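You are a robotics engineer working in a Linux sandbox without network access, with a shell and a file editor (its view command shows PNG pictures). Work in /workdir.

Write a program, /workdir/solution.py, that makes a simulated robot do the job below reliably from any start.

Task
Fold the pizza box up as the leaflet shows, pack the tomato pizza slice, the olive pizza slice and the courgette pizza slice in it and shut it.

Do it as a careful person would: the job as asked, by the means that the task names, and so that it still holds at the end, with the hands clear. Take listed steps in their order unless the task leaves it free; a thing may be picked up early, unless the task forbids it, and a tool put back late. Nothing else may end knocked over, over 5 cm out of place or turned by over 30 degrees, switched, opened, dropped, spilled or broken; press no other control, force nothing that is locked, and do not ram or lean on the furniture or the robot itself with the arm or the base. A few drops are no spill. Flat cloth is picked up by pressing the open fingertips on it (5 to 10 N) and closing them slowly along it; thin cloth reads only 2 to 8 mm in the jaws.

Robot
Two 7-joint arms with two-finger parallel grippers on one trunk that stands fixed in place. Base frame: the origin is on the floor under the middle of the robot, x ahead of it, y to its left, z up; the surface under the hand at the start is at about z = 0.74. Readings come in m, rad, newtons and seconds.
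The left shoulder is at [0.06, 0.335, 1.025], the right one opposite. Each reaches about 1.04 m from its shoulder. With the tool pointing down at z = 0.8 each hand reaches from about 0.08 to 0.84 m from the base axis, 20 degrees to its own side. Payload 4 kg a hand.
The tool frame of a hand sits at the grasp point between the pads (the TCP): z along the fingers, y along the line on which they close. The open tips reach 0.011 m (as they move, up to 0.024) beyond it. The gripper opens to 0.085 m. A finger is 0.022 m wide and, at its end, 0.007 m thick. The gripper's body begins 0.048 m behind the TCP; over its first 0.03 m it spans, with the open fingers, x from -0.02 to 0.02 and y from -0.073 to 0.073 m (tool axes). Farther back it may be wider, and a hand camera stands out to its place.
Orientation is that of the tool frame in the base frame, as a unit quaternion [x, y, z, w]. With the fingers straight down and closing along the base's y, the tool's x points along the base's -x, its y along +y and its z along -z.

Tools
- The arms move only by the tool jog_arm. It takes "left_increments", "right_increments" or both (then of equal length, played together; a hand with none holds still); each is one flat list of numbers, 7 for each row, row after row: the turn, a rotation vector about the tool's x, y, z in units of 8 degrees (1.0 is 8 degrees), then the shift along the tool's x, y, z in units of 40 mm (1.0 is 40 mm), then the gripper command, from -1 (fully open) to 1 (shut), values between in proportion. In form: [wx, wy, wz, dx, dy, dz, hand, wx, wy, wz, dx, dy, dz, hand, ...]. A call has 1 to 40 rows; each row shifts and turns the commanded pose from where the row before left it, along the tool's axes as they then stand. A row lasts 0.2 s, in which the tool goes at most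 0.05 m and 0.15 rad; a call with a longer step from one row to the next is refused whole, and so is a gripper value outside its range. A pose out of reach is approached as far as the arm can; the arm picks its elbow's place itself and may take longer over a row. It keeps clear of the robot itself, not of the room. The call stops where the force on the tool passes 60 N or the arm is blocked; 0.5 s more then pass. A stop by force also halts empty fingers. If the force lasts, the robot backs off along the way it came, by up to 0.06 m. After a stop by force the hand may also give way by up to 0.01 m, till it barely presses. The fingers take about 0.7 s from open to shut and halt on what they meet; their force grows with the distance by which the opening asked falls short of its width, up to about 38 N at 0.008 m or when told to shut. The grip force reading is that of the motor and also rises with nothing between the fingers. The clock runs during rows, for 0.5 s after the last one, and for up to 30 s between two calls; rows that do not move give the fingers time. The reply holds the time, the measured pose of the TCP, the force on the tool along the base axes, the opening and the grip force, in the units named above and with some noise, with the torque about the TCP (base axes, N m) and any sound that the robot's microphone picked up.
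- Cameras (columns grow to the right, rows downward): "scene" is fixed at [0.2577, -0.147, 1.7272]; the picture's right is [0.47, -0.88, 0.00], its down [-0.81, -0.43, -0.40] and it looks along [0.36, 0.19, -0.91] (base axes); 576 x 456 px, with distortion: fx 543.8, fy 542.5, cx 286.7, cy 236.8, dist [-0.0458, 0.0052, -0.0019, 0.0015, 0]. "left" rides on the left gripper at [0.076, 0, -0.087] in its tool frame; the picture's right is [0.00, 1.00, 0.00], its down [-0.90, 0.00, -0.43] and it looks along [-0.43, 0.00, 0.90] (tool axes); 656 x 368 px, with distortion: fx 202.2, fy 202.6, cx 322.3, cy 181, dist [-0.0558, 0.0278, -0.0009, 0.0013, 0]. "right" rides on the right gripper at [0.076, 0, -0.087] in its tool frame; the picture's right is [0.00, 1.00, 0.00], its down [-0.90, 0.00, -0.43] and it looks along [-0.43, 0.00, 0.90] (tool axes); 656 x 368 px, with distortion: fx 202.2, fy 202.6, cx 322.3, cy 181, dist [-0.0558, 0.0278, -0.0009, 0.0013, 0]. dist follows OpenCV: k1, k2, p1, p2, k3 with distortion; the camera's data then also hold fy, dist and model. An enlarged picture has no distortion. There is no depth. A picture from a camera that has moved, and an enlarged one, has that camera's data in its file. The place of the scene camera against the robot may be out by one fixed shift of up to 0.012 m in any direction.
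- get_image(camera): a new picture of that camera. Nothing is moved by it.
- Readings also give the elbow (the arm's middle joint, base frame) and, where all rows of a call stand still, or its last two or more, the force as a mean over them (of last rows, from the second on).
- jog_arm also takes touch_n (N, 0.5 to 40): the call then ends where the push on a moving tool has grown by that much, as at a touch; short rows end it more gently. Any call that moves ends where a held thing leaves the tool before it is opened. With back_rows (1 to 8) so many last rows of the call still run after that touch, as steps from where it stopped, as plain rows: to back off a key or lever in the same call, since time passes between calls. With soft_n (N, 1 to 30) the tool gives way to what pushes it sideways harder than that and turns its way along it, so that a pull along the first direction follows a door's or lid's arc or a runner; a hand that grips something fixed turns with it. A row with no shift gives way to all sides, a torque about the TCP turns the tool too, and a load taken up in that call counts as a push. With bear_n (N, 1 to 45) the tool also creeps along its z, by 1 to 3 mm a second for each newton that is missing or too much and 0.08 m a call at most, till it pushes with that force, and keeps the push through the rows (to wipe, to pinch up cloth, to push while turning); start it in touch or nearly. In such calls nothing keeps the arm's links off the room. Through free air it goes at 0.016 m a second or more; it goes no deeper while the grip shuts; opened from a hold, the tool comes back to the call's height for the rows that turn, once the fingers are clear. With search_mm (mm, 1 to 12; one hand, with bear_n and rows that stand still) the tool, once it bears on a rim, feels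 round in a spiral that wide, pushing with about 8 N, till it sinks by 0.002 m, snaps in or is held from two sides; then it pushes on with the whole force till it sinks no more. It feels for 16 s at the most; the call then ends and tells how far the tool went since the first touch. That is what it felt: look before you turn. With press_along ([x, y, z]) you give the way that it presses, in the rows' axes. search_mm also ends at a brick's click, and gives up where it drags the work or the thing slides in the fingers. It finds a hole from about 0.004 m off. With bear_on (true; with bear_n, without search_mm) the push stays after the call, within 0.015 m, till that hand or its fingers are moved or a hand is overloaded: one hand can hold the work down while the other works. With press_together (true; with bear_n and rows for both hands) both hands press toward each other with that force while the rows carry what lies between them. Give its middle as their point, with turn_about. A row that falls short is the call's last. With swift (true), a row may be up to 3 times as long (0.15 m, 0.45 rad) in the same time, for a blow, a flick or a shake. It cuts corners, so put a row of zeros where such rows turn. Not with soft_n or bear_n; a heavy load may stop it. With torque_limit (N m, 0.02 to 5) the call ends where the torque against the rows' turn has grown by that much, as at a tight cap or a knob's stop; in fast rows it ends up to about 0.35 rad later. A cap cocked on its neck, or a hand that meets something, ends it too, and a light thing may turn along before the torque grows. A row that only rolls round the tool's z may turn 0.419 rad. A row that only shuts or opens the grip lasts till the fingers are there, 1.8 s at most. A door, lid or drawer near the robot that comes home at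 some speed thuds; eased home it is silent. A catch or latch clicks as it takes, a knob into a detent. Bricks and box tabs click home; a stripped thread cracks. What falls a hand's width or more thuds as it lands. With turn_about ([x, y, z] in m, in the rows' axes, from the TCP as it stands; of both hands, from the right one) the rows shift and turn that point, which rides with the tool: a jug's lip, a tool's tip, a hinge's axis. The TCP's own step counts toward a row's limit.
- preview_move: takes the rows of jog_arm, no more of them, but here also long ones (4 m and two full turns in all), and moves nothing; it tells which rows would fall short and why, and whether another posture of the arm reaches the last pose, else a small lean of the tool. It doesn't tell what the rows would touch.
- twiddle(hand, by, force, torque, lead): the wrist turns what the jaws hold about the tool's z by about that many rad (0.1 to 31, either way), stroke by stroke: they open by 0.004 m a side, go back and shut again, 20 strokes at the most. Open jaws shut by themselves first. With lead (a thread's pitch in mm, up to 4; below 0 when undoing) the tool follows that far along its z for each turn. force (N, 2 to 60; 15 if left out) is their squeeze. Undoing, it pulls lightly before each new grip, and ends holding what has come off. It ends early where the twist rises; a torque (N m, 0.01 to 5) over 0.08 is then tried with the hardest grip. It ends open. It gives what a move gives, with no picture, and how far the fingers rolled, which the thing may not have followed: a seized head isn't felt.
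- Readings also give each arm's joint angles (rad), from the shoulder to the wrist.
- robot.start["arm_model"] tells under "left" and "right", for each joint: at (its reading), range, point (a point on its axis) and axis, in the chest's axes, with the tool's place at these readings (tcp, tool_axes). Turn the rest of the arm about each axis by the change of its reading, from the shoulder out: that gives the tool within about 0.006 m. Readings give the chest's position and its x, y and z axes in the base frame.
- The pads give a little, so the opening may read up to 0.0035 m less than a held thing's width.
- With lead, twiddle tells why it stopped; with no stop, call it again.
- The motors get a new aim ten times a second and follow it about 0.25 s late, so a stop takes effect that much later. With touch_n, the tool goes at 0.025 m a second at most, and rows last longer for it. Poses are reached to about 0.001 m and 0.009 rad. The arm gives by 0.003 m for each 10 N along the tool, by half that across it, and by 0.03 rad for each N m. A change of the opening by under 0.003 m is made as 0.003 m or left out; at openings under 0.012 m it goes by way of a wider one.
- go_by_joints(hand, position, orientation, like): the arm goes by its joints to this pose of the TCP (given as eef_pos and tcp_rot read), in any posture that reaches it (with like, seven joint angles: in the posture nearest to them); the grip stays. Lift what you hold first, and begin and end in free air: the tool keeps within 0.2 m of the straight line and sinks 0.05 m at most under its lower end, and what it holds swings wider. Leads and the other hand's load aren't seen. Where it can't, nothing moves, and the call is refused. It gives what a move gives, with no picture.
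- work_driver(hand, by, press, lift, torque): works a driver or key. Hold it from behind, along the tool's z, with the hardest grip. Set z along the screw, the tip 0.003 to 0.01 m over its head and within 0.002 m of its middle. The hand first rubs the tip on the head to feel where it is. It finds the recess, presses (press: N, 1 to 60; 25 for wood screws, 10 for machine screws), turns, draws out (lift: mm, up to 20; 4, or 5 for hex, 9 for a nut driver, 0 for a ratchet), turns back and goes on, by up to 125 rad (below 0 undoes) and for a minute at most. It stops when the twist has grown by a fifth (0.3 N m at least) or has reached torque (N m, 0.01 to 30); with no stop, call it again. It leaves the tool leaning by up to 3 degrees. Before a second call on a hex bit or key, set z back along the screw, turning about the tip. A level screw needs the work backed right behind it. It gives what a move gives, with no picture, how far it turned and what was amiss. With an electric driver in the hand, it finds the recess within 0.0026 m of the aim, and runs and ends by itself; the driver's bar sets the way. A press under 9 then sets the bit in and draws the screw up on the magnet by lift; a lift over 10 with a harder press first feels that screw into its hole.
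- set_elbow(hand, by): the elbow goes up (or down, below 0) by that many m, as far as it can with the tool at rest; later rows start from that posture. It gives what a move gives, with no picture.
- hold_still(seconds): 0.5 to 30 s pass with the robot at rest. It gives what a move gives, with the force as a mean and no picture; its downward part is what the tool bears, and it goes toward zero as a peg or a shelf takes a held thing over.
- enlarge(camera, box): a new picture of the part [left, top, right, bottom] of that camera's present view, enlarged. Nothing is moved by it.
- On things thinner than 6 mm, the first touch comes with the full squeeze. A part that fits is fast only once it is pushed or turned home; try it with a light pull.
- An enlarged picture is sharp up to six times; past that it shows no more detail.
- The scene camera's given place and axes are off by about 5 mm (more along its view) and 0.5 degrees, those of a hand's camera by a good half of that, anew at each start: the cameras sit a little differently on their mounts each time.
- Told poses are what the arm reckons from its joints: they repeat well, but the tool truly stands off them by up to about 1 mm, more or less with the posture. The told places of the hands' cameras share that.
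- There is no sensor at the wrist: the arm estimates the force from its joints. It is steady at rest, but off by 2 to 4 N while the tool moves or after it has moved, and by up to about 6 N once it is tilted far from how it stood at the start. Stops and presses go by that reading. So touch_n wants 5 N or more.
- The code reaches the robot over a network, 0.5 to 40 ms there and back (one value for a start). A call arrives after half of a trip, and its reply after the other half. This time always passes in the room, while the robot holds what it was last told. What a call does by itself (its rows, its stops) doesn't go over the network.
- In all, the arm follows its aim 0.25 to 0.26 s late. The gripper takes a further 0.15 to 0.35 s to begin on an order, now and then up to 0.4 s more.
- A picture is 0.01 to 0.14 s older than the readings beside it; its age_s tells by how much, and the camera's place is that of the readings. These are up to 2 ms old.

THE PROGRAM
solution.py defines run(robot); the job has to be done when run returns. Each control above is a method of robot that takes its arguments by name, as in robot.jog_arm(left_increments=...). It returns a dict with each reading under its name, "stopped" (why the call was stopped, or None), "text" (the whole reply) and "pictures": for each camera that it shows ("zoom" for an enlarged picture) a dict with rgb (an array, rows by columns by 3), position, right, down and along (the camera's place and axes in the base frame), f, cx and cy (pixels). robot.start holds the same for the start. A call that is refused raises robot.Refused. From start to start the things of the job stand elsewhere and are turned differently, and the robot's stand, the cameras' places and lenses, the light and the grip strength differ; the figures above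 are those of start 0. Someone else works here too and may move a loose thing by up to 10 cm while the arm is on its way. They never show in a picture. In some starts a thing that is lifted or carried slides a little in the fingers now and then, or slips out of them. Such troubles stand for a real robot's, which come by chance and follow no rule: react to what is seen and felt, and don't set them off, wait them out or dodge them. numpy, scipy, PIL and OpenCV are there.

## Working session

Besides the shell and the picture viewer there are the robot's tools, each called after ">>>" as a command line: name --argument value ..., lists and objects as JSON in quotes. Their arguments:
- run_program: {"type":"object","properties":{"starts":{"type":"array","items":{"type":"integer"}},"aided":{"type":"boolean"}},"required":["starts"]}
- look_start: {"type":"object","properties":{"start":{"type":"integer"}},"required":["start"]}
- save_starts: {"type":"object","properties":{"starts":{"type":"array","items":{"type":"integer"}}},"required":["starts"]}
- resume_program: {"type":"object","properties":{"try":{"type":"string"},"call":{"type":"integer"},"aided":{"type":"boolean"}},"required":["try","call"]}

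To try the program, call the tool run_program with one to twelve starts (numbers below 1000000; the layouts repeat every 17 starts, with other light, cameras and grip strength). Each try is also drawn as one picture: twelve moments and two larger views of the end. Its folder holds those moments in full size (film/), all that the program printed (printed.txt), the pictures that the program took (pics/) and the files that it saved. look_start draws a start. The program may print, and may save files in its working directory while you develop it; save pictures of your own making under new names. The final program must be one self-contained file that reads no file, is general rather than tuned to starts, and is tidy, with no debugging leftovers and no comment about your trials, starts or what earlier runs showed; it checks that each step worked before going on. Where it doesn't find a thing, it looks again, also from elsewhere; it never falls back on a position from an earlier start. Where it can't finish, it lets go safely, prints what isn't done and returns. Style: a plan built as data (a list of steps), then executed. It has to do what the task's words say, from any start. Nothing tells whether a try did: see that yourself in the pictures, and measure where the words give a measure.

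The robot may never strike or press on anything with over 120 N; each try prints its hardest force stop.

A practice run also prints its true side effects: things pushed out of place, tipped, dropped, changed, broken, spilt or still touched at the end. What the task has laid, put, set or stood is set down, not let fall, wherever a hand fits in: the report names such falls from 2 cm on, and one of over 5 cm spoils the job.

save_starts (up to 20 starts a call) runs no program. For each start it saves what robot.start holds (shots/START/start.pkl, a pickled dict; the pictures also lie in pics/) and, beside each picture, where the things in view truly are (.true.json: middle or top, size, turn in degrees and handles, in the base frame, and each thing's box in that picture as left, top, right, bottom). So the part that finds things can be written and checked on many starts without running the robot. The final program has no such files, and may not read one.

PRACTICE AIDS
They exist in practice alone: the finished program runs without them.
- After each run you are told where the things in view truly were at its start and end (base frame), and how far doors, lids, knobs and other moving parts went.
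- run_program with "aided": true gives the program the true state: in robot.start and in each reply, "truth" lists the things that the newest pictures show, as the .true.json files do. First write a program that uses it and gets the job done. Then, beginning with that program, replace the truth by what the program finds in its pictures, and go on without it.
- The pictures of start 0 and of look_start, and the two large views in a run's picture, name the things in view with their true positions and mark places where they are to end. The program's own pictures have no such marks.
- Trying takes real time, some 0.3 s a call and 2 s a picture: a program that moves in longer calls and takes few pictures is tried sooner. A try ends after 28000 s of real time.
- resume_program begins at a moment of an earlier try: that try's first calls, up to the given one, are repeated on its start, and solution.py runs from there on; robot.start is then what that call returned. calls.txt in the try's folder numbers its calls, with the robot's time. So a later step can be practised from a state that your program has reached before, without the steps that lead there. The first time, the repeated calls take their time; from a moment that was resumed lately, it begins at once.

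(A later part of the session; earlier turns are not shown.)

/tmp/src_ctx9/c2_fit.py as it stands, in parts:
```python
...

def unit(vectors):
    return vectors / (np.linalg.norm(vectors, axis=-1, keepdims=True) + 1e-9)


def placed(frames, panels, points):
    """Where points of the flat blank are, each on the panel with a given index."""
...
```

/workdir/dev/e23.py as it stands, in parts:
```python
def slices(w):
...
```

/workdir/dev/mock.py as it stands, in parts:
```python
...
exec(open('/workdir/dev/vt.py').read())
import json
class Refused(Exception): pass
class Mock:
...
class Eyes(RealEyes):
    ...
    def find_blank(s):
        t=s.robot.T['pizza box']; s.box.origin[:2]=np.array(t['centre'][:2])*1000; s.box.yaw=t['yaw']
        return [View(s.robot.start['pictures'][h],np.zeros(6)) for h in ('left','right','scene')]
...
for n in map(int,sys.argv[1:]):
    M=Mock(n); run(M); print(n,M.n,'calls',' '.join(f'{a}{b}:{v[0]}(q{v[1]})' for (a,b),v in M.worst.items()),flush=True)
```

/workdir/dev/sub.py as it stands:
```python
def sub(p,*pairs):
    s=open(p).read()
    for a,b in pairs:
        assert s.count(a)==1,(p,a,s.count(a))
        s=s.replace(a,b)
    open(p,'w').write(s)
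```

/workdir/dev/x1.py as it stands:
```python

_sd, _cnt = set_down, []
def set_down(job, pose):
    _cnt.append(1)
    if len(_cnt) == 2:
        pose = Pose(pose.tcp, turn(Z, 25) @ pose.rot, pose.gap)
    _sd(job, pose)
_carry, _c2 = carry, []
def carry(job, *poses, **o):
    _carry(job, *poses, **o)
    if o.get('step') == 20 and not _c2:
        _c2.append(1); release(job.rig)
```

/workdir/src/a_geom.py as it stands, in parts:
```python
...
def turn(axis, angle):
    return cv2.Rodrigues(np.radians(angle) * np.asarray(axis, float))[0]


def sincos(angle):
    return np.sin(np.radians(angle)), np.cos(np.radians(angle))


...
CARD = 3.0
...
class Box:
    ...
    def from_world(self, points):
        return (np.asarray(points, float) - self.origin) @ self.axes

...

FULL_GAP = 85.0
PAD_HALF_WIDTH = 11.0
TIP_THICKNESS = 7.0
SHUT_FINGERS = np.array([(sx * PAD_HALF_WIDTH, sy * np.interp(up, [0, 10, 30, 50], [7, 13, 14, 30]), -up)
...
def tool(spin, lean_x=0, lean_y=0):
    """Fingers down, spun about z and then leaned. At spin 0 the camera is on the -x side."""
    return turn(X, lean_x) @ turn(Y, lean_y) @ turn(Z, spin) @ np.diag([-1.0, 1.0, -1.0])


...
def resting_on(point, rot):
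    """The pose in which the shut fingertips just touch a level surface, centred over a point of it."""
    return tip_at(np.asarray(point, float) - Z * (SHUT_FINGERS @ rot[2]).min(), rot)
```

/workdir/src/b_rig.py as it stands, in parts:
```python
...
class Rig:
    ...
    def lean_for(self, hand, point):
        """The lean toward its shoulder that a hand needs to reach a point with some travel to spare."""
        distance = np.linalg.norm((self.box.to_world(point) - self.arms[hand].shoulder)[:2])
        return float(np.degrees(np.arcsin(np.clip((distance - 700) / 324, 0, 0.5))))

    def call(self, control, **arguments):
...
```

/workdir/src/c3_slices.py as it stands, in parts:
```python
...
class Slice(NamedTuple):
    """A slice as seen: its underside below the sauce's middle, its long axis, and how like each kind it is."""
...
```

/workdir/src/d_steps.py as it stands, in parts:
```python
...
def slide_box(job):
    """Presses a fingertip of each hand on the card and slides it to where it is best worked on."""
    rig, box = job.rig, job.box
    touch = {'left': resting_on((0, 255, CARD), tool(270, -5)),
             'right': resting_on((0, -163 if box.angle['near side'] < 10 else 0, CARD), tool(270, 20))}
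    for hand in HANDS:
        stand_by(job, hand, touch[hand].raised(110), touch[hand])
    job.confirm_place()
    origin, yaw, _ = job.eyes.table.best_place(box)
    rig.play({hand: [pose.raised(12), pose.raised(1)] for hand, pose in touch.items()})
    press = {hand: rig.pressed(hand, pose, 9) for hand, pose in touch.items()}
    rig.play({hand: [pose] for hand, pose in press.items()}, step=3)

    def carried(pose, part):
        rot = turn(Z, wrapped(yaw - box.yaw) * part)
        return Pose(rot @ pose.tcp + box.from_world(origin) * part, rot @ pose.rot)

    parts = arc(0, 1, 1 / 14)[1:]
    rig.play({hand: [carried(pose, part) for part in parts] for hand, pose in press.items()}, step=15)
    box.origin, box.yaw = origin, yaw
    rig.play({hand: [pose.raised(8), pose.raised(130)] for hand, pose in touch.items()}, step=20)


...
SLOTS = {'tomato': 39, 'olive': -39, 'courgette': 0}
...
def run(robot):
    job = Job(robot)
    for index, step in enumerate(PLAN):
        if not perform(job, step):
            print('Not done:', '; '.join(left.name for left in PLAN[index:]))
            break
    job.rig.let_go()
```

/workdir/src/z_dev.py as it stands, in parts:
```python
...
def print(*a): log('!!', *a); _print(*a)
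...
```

```bash
cd /workdir; cat > dev/mockr.py <<'E'
"""mockr.py FIRST COUNT: kinematic dry runs on random layouts"""
import sys,io,contextlib
A=sys.argv[1:]; sys.argv=sys.argv[:1]
exec(open('/workdir/dev/mock.py').read())
for i in range(int(A[0]),int(A[0])+int(A[1])):
    g=np.random.default_rng(i); M=Mock(i%17)
    M.T['pizza box']=dict(centre=[g.uniform(.46,.69),g.uniform(-.03,.32),.741],yaw=g.uniform(-38,38))
    c=np.array([g.uniform(470,800),g.uniform(-400,-120),752]); yaw=g.uniform(-180,180)
    M.slices={k:Slice(c+turn(Z,yaw)@(0,78*j,0),yaw+g.uniform(-4,4),{o:float(o==k) for o in SLOTS}) for k,j in zip(SLOTS,(-1,0,1))}
    far=max(np.linalg.norm(p.centre[:2]) for p in M.slices.values()); o=io.StringIO()
    with contextlib.redirect_stdout(o): run(M)
    msg=sorted({l[l.index(':')-18:] if l.index(':')>18 else l[:60] for l in re.sub(r' \[\d+:-?\d+\]|   -?\d+ \([-0-9, ]*\) [0-9.]*s','',o.getvalue()).split('\n') if ':' in l})
    w=' '.join(f'{a}{b}:{v[0]}(q{v[1]})' for (a,b),v in M.worst.items() if v[0]<.05)
    if msg or w: print(i,np.round(M.T['pizza box']['centre'][:2],2),round(M.T['pizza box']['yaw']),c[:2].round(),round(yaw),'far',round(far),w,[m[:70] for m in msg],flush=True)
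E
sed -i 's/^import json$/import json,re/' dev/mock.py; export OMP_NUM_THREADS=1; (timeout 550 python3 dev/mockr.py 0 60 > /tmp/r1.txt 2>&1 &  timeout 550 python3 dev/mockr.py 60 60 > /tmp/r2.txt 2>&1; wait); cat /tmp/r1.txt /tmp/r2.txt | cut -c1-260
```

```text
4 [0.7 0.1] 36 [ 497. -230.] -44 far 578  [" near front ear in: the work is out of the right arm's reach", " within easy reach: the work is out of the right arm's reach", 'Not done: pack the tomato slice; pack the olive slice; make ', "ase the inner wall: the 
7 [0.6 0.3] 21 [ 544. -316.] 134 far 654 12R:-9(q7) [" near front ear in: the work is out of the right arm's reach", " within easy reach: the work is out of the right arm's reach", 'Not done: pack the tomato slice; pack the olive slice; make ', "ase the inner 
10 [0.7 0. ] 25 [ 519. -256.] -131 far 655  [" within easy reach: the work is out of the right arm's reach", "d the near side up: the work is out of the right arm's reach"]
13 [0.7 0.3] 24 [ 556. -378.] 161 far 697 12R:-9(q4) [" near front ear in: the work is out of the right arm's reach", " within easy reach: the work is out of the right arm's reach", 'Not done: pack the tomato slice; pack the olive slice; make ', "ase the inner
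28 [0.7 0.3] 20 [ 481. -386.] -61 far 650 12R:-9(q4) [" near front ear in: the work is out of the right arm's reach", " within easy reach: the work is out of the right arm's reach", 'Not done: pack the tomato slice; pack the olive slice; make ', "ase the inner
37 [0.6 0.2] -33 [ 702. -311.] -18 far 780  [" lid off the table: the work is out of the left arm's reach", " within easy reach: the work is out of the left arm's reach", "d the back wall up: the work is out of the left arm's reach", "d the near wing up: the w
40 [0.6 0.2] 34 [ 490. -207.] 152 far 544 12R:-9(q7) [" near front ear in: the work is out of the right arm's reach", " within easy reach: the work is out of the right arm's reach", 'Not done: pack the tomato slice; pack the olive slice; make ', "ase the inner
41 [0.7 0.2] -28 [ 743. -162.] -54 far 814 3L:-9(q4) 19R:-9(q4) 20R:-9(q4) [" lid off the table: the work is out of the left arm's reach", " near front ear in: the work is out of the left arm's reach", " within easy reach: the work is out of the left arm's rea
42 [0.6 0.1] 27 [ 700. -374.] 171 far 823 12L:-9(q4) 12R:-9(q7) 19R:-9(q4) 20R:-9(q4) 22R:-9(q4) [" near front ear in: the work is out of the right arm's reach", " within easy reach: the work is out of the right arm's reach", "ase the inner wall: the work is o
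43 [ 0.6 -0. ] -36 [ 747. -236.] -99 far 860 2L:-0.06(q7) 3L:-0.23(q7) [" lid off the table: the work is out of the left arm's reach", " within easy reach: the work is out of the left arm's reach", "d the back wall up: the work is out of the left arm's reach",
55 [0.7 0.3] -21 [ 546. -262.] 91 far 676 3L:-0.01(q7) 7L:-9(q4) 19R:-9(q4) 20R:-9(q4) 22R:-9(q4) [" lid off the table: the work is out of the left arm's reach", " within easy reach: the work is out of the left arm's reach", "ase the inner wall: the work is ou
56 [ 0.6 -0. ] 37 [ 709. -248.] -95 far 827 3L:-9(q4) [" near front ear in: the work is out of the right arm's reach", " within easy reach: the work is out of the right arm's reach"]
64 [0.7 0.1] -33 [ 575. -160.] -150 far 655 3L:-0.1(q7) [" lid off the table: the work is out of the left arm's reach", " near front ear in: the work is out of the left arm's reach", " within easy reach: the work is out of the left arm's reach", "ase the inner
66 [0.7 0.2] -32 [ 676. -268.] 126 far 772 3L:-9(q4) [" lid off the table: the work is out of the left arm's reach", " near front ear in: the work is out of the left arm's reach", " within easy reach: the work is out of the left arm's reach", "ase the inner wa
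76 [0.7 0.3] 14 [ 708. -378.] -69 far 855  [" near front ear in: the work is out of the right arm's reach", " within easy reach: the work is out of the right arm's reach", 'Not done: pack the tomato slice; pack the olive slice; make ', "ase the inner wall: the
79 [ 0.7 -0. ] 32 [ 482. -376.] -135 far 688  [" within easy reach: the work is out of the right arm's reach", "d the near side up: the work is out of the right arm's reach"]
80 [ 0.6 -0. ] -35 [ 666. -236.] -99 far 784 2L:-0.09(q7) 3L:-0.27(q7) [" lid off the table: the work is out of the left arm's reach", " near front ear in: the work is out of the left arm's reach", " within easy reach: the work is out of the left arm's reach",
82 [0.7 0.3] -21 [ 793. -286.] 158 far 850 3L:0.01(q7) [" lid off the table: the work is out of the left arm's reach", " near front ear in: the work is out of the right arm's reach", " within easy reach: the work is out of the left arm's reach", 'Not done: pac
84 [0.6 0.3] 19 [ 762. -336.] 85 far 907 12R:-9(q4) [" near front ear in: the work is out of the right arm's reach", " within easy reach: the work is out of the right arm's reach", 'Not done: pack the tomato slice; pack the olive slice; make ', "ase the inner 
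97 [0.6 0.1] 1 [ 793. -350.] 89 far 939  ['Not done: pack the tomato slice; pack the olive slice; make ', "k the tomato slice: the work is out of the right arm's reach"]
98 [0.7 0.3] -33 [ 566. -376.] -54 far 710 3L:-9(q4) 19R:-9(q4) 20R:-9(q4) 22R:-9(q4) [" lid off the table: the work is out of the left arm's reach", " near front ear in: the work is out of the right arm's reach", " within easy reach: the work is out of the le
101 [0.7 0.1] 22 [ 665. -318.] 152 far 744 19R:-9(q4) 20R:-9(q4) 22R:-9(q4) [" near front ear in: the work is out of the right arm's reach", " within easy reach: the work is out of the right arm's reach", "ase the inner wall: the work is out of the right arm's
105 [0.6 0.3] -31 [ 637. -289.] -106 far 777 3L:-9(q4) 6R:0.02(q4) 7L:-9(q6) 19R:-9(q4) 20R:-9(q4) 22R:-9(q4) [" lid off the table: the work is out of the left arm's reach", " within easy reach: the work is out of the left arm's reach", "ase the inner wall: th
106 [ 0.7 -0. ] -29 [ 623. -130.] -130 far 706  [" lid off the table: the work is out of the left arm's reach", " near front ear in: the work is out of the left arm's reach", " within easy reach: the work is out of the left arm's reach", "ase the inner wall: t
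108 [0.7 0.2] -29 [ 586. -333.] -153 far 740 3L:0.0(q7) 10L:-9(q6) [" lid off the table: the work is out of the left arm's reach", " within easy reach: the work is out of the left arm's reach", "d the back wall up: the work is out of the left arm's reach", "d 
110 [0.7 0.1] 16 [ 636. -333.] 135 far 744 19R:-9(q4) 20R:-9(q4) 22R:-9(q4) [" near front ear in: the work is out of the right arm's reach", " within easy reach: the work is out of the right arm's reach", "ase the inner wall: the work is out of the right arm's
118 [0.7 0.3] -17 [ 541. -251.] -167 far 648 3L:-0.03(q7) [" lid off the table: the work is out of the left arm's reach", " near front ear in: the work is out of the right arm's reach", " within easy reach: the work is out of the left arm's reach", 'Not done: 
119 [0.7 0.2] 24 [ 517. -188.] -171 far 592  [" near front ear in: the work is out of the right arm's reach", " within easy reach: the work is out of the right arm's reach", 'Not done: pack the tomato slice; pack the olive slice; make ', "ase the inner wall: t
```

```bash
cd /workdir; cat > /tmp/p5.py <<'E'
exec(open('dev/sub.py').read())
u='''def unit(vectors):
    return vectors / (np.linalg.norm(vectors, axis=-1, keepdims=True) + 1e-9)


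'''
sub('src/c2_fit.py',(u,''))
sub('src/a_geom.py',("def sincos(angle):",u+"def sincos(angle):"),
("FULL_GAP = 85.0\n","FULL_GAP = 85.0\nHAND_LENGTH = 324.0  # from the wrist's joint to the fingertips\n"))
sub('src/b_rig.py',
('''        return float(np.degrees(np.arcsin(np.clip((distance - 700) / 324, 0, 0.5))))
''','''        return float(np.degrees(np.arcsin(np.clip((distance - 700) / HAND_LENGTH, 0, 0.5))))

    def resting_within_reach(self, hand, point, rot):
        """The shut fingertips rest on a point, leaned further toward the shoulder if the arm needs that."""
        wrist = point - rot[:, 2] * HAND_LENGTH
        inward = unit((self.box.from_world(self.arms[hand].shoulder) - wrist) * (1, 1, 0))
        return resting_on(point, turn(np.cross(Z, inward), self.lean_for(hand, wrist)) @ rot)
'''))
sub('src/d_steps.py',
('''    touch = {'left': resting_on((0, 255, CARD), tool(270, -5)),
             'right': resting_on((0, -163 if box.angle['near side'] < 10 else 0, CARD), tool(270, 20))}
''','''    front = -163 if box.angle['near side'] < 10 else 0
    touch = {'left': rig.resting_within_reach('left', (0, 255, CARD), tool(270, -5)),
             'right': rig.resting_within_reach('right', (0, front, CARD), tool(270, 20))}
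'''))
E
python3 /tmp/p5.py;  export OMP_NUM_THREADS=1; sed -i "s/np.round(M.T\['pizza box'\]\['centre'\]\[:2\],2)/np.round(np.array(M.T['pizza box']['centre'][:2])*1000)/" dev/mockr.py; (timeout 550 python3 dev/mockr.py 0 60 > /tmp/r1.txt 2>&1 &  timeout 550 python3 dev/mockr.py 60 60 > /tmp/r2.txt 2>&1; wait); cat /tmp/r1.txt /tmp/r2.txt | cut -c1-200
```

```text
84 [628. 285.] 19 [ 762. -336.] 85 far 907  ['Not done: pack the tomato slice; pack the olive slice; make ', "k the tomato slice: the work is out of the right arm's reach"]
97 [615. 121.] 1 [ 793. -350.] 89 far 939  ['Not done: pack the tomato slice; pack the olive slice; make ', "k the tomato slice: the work is out of the right arm's reach"]
```

```bash
cd /workdir; ls src; wc -l src/*.py; awk 'length>120 {print FILENAME": "FNR}' src/[a-d]*.py
```

```text
# NOTES (dev only)
Leaflet: 1 flat, 2 sides up, 3 four ears in, 4 front wall up, 5 wall top+inner wall rolled over (2 tabs in slots), 6 lid wings+flap up, 7 back wall up, 8 lid shut (wings, flap inside)
shots/0..16 saved. box centre x .49-.64,y 0.01-.27,yaw -30..25; lid toward +y, front wall toward -y; leaflet stands behind (+x); board with slices at right (-y) any yaw; slices .1x.042x.02 on board top z .752
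## Box frame (mm): x across (away from robot), y toward lid, thickness 3, hinges at mid thickness
base x±91.5,y±81.5; sides hinge ±91.5 out to ±143, y±79; ears hinge y±78.2 out to ±137.5, x 94.5..141, chamfer (131,137.5)-(141,117)
back wall y81.5..132.6 x±92.5; lid 132.6..286 x±88; wings hinge ±87 out to ±130.5, y140..280 (round at back, full from 187 to 263); flap hinge 285.5 out to 329.5, x±83->±71
front wall -81.5..-132.6 x±93; wall top ..-139.3; inner wall ..-188 (tabs -191) x±89->86; slots |x|32..69,y -73..-77.5. "left side"=-x (near robot). inside goal 156x126 centred y=+2
Gripper=Robotiq 2F85: tip ext beyond TCP = 11+sqrt(57.5^2-(g/2-5.7)^2)-44. Joint7 limit +-3.05 bites (start ~2.59) -> need own IK, go_by_joints(like). If a row falls short the commanded pose resets to reached.
dev/: lib0.py (+eN.py, sh dev/mk.sh eN -> solution.py), python3 dev/m.py - [globs] -> /tmp/a.png montage of last run. start 11 has nice low scene camera. jog replies have no pictures.
dev/kin.py FK accurate to 0.5mm. Reach pointing down ~730mm from shoulder (60,+-335). Measured TCP includes deflection (contact = pose error; ~2.5N/mm along tool, 1.5 across). closed tip touches table at TCP z=764.0
sh dev/lg.sh prints log.txt of last run (print is redirected). Lifting a flat panel by friction on its edge with 3N fails (only 1.5deg).
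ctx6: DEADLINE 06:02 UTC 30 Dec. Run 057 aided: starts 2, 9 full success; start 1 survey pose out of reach
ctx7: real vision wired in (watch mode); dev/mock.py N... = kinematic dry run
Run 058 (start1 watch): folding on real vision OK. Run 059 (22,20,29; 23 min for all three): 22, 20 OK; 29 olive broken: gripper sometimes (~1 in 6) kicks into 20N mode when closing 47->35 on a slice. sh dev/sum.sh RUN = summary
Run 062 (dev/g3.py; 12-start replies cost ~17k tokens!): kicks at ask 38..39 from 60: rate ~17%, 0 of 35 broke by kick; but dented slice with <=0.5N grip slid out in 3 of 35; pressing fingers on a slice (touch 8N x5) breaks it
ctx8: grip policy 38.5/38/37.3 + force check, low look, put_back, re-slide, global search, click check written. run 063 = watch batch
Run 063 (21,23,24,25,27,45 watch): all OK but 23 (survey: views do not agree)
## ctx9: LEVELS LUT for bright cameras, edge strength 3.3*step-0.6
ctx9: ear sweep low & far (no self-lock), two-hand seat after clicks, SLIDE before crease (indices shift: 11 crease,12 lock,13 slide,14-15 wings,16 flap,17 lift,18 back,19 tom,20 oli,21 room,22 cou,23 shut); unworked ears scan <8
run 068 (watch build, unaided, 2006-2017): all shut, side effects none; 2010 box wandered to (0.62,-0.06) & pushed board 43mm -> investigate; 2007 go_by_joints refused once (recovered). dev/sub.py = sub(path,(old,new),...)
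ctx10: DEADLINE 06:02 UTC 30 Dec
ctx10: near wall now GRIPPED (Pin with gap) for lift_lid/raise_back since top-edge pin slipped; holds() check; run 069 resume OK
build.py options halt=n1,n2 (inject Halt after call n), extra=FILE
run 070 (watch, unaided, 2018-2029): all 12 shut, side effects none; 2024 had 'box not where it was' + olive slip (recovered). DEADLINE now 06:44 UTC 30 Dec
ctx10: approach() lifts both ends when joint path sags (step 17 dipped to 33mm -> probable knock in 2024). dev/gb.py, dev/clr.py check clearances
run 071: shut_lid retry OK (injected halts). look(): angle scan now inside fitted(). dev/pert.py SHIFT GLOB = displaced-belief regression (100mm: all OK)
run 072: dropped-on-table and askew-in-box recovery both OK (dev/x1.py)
a_geom.py
b_rig.py
c1_map.py
c2_fit.py
c3_slices.py
c4_eyes.py
d_steps.py
z_dev.py
  212 src/a_geom.py
  303 src/b_rig.py
  163 src/c1_map.py
  164 src/c2_fit.py
   98 src/c3_slices.py
  120 src/c4_eyes.py
  776 src/d_steps.py
  184 src/z_dev.py
 2020 total
```

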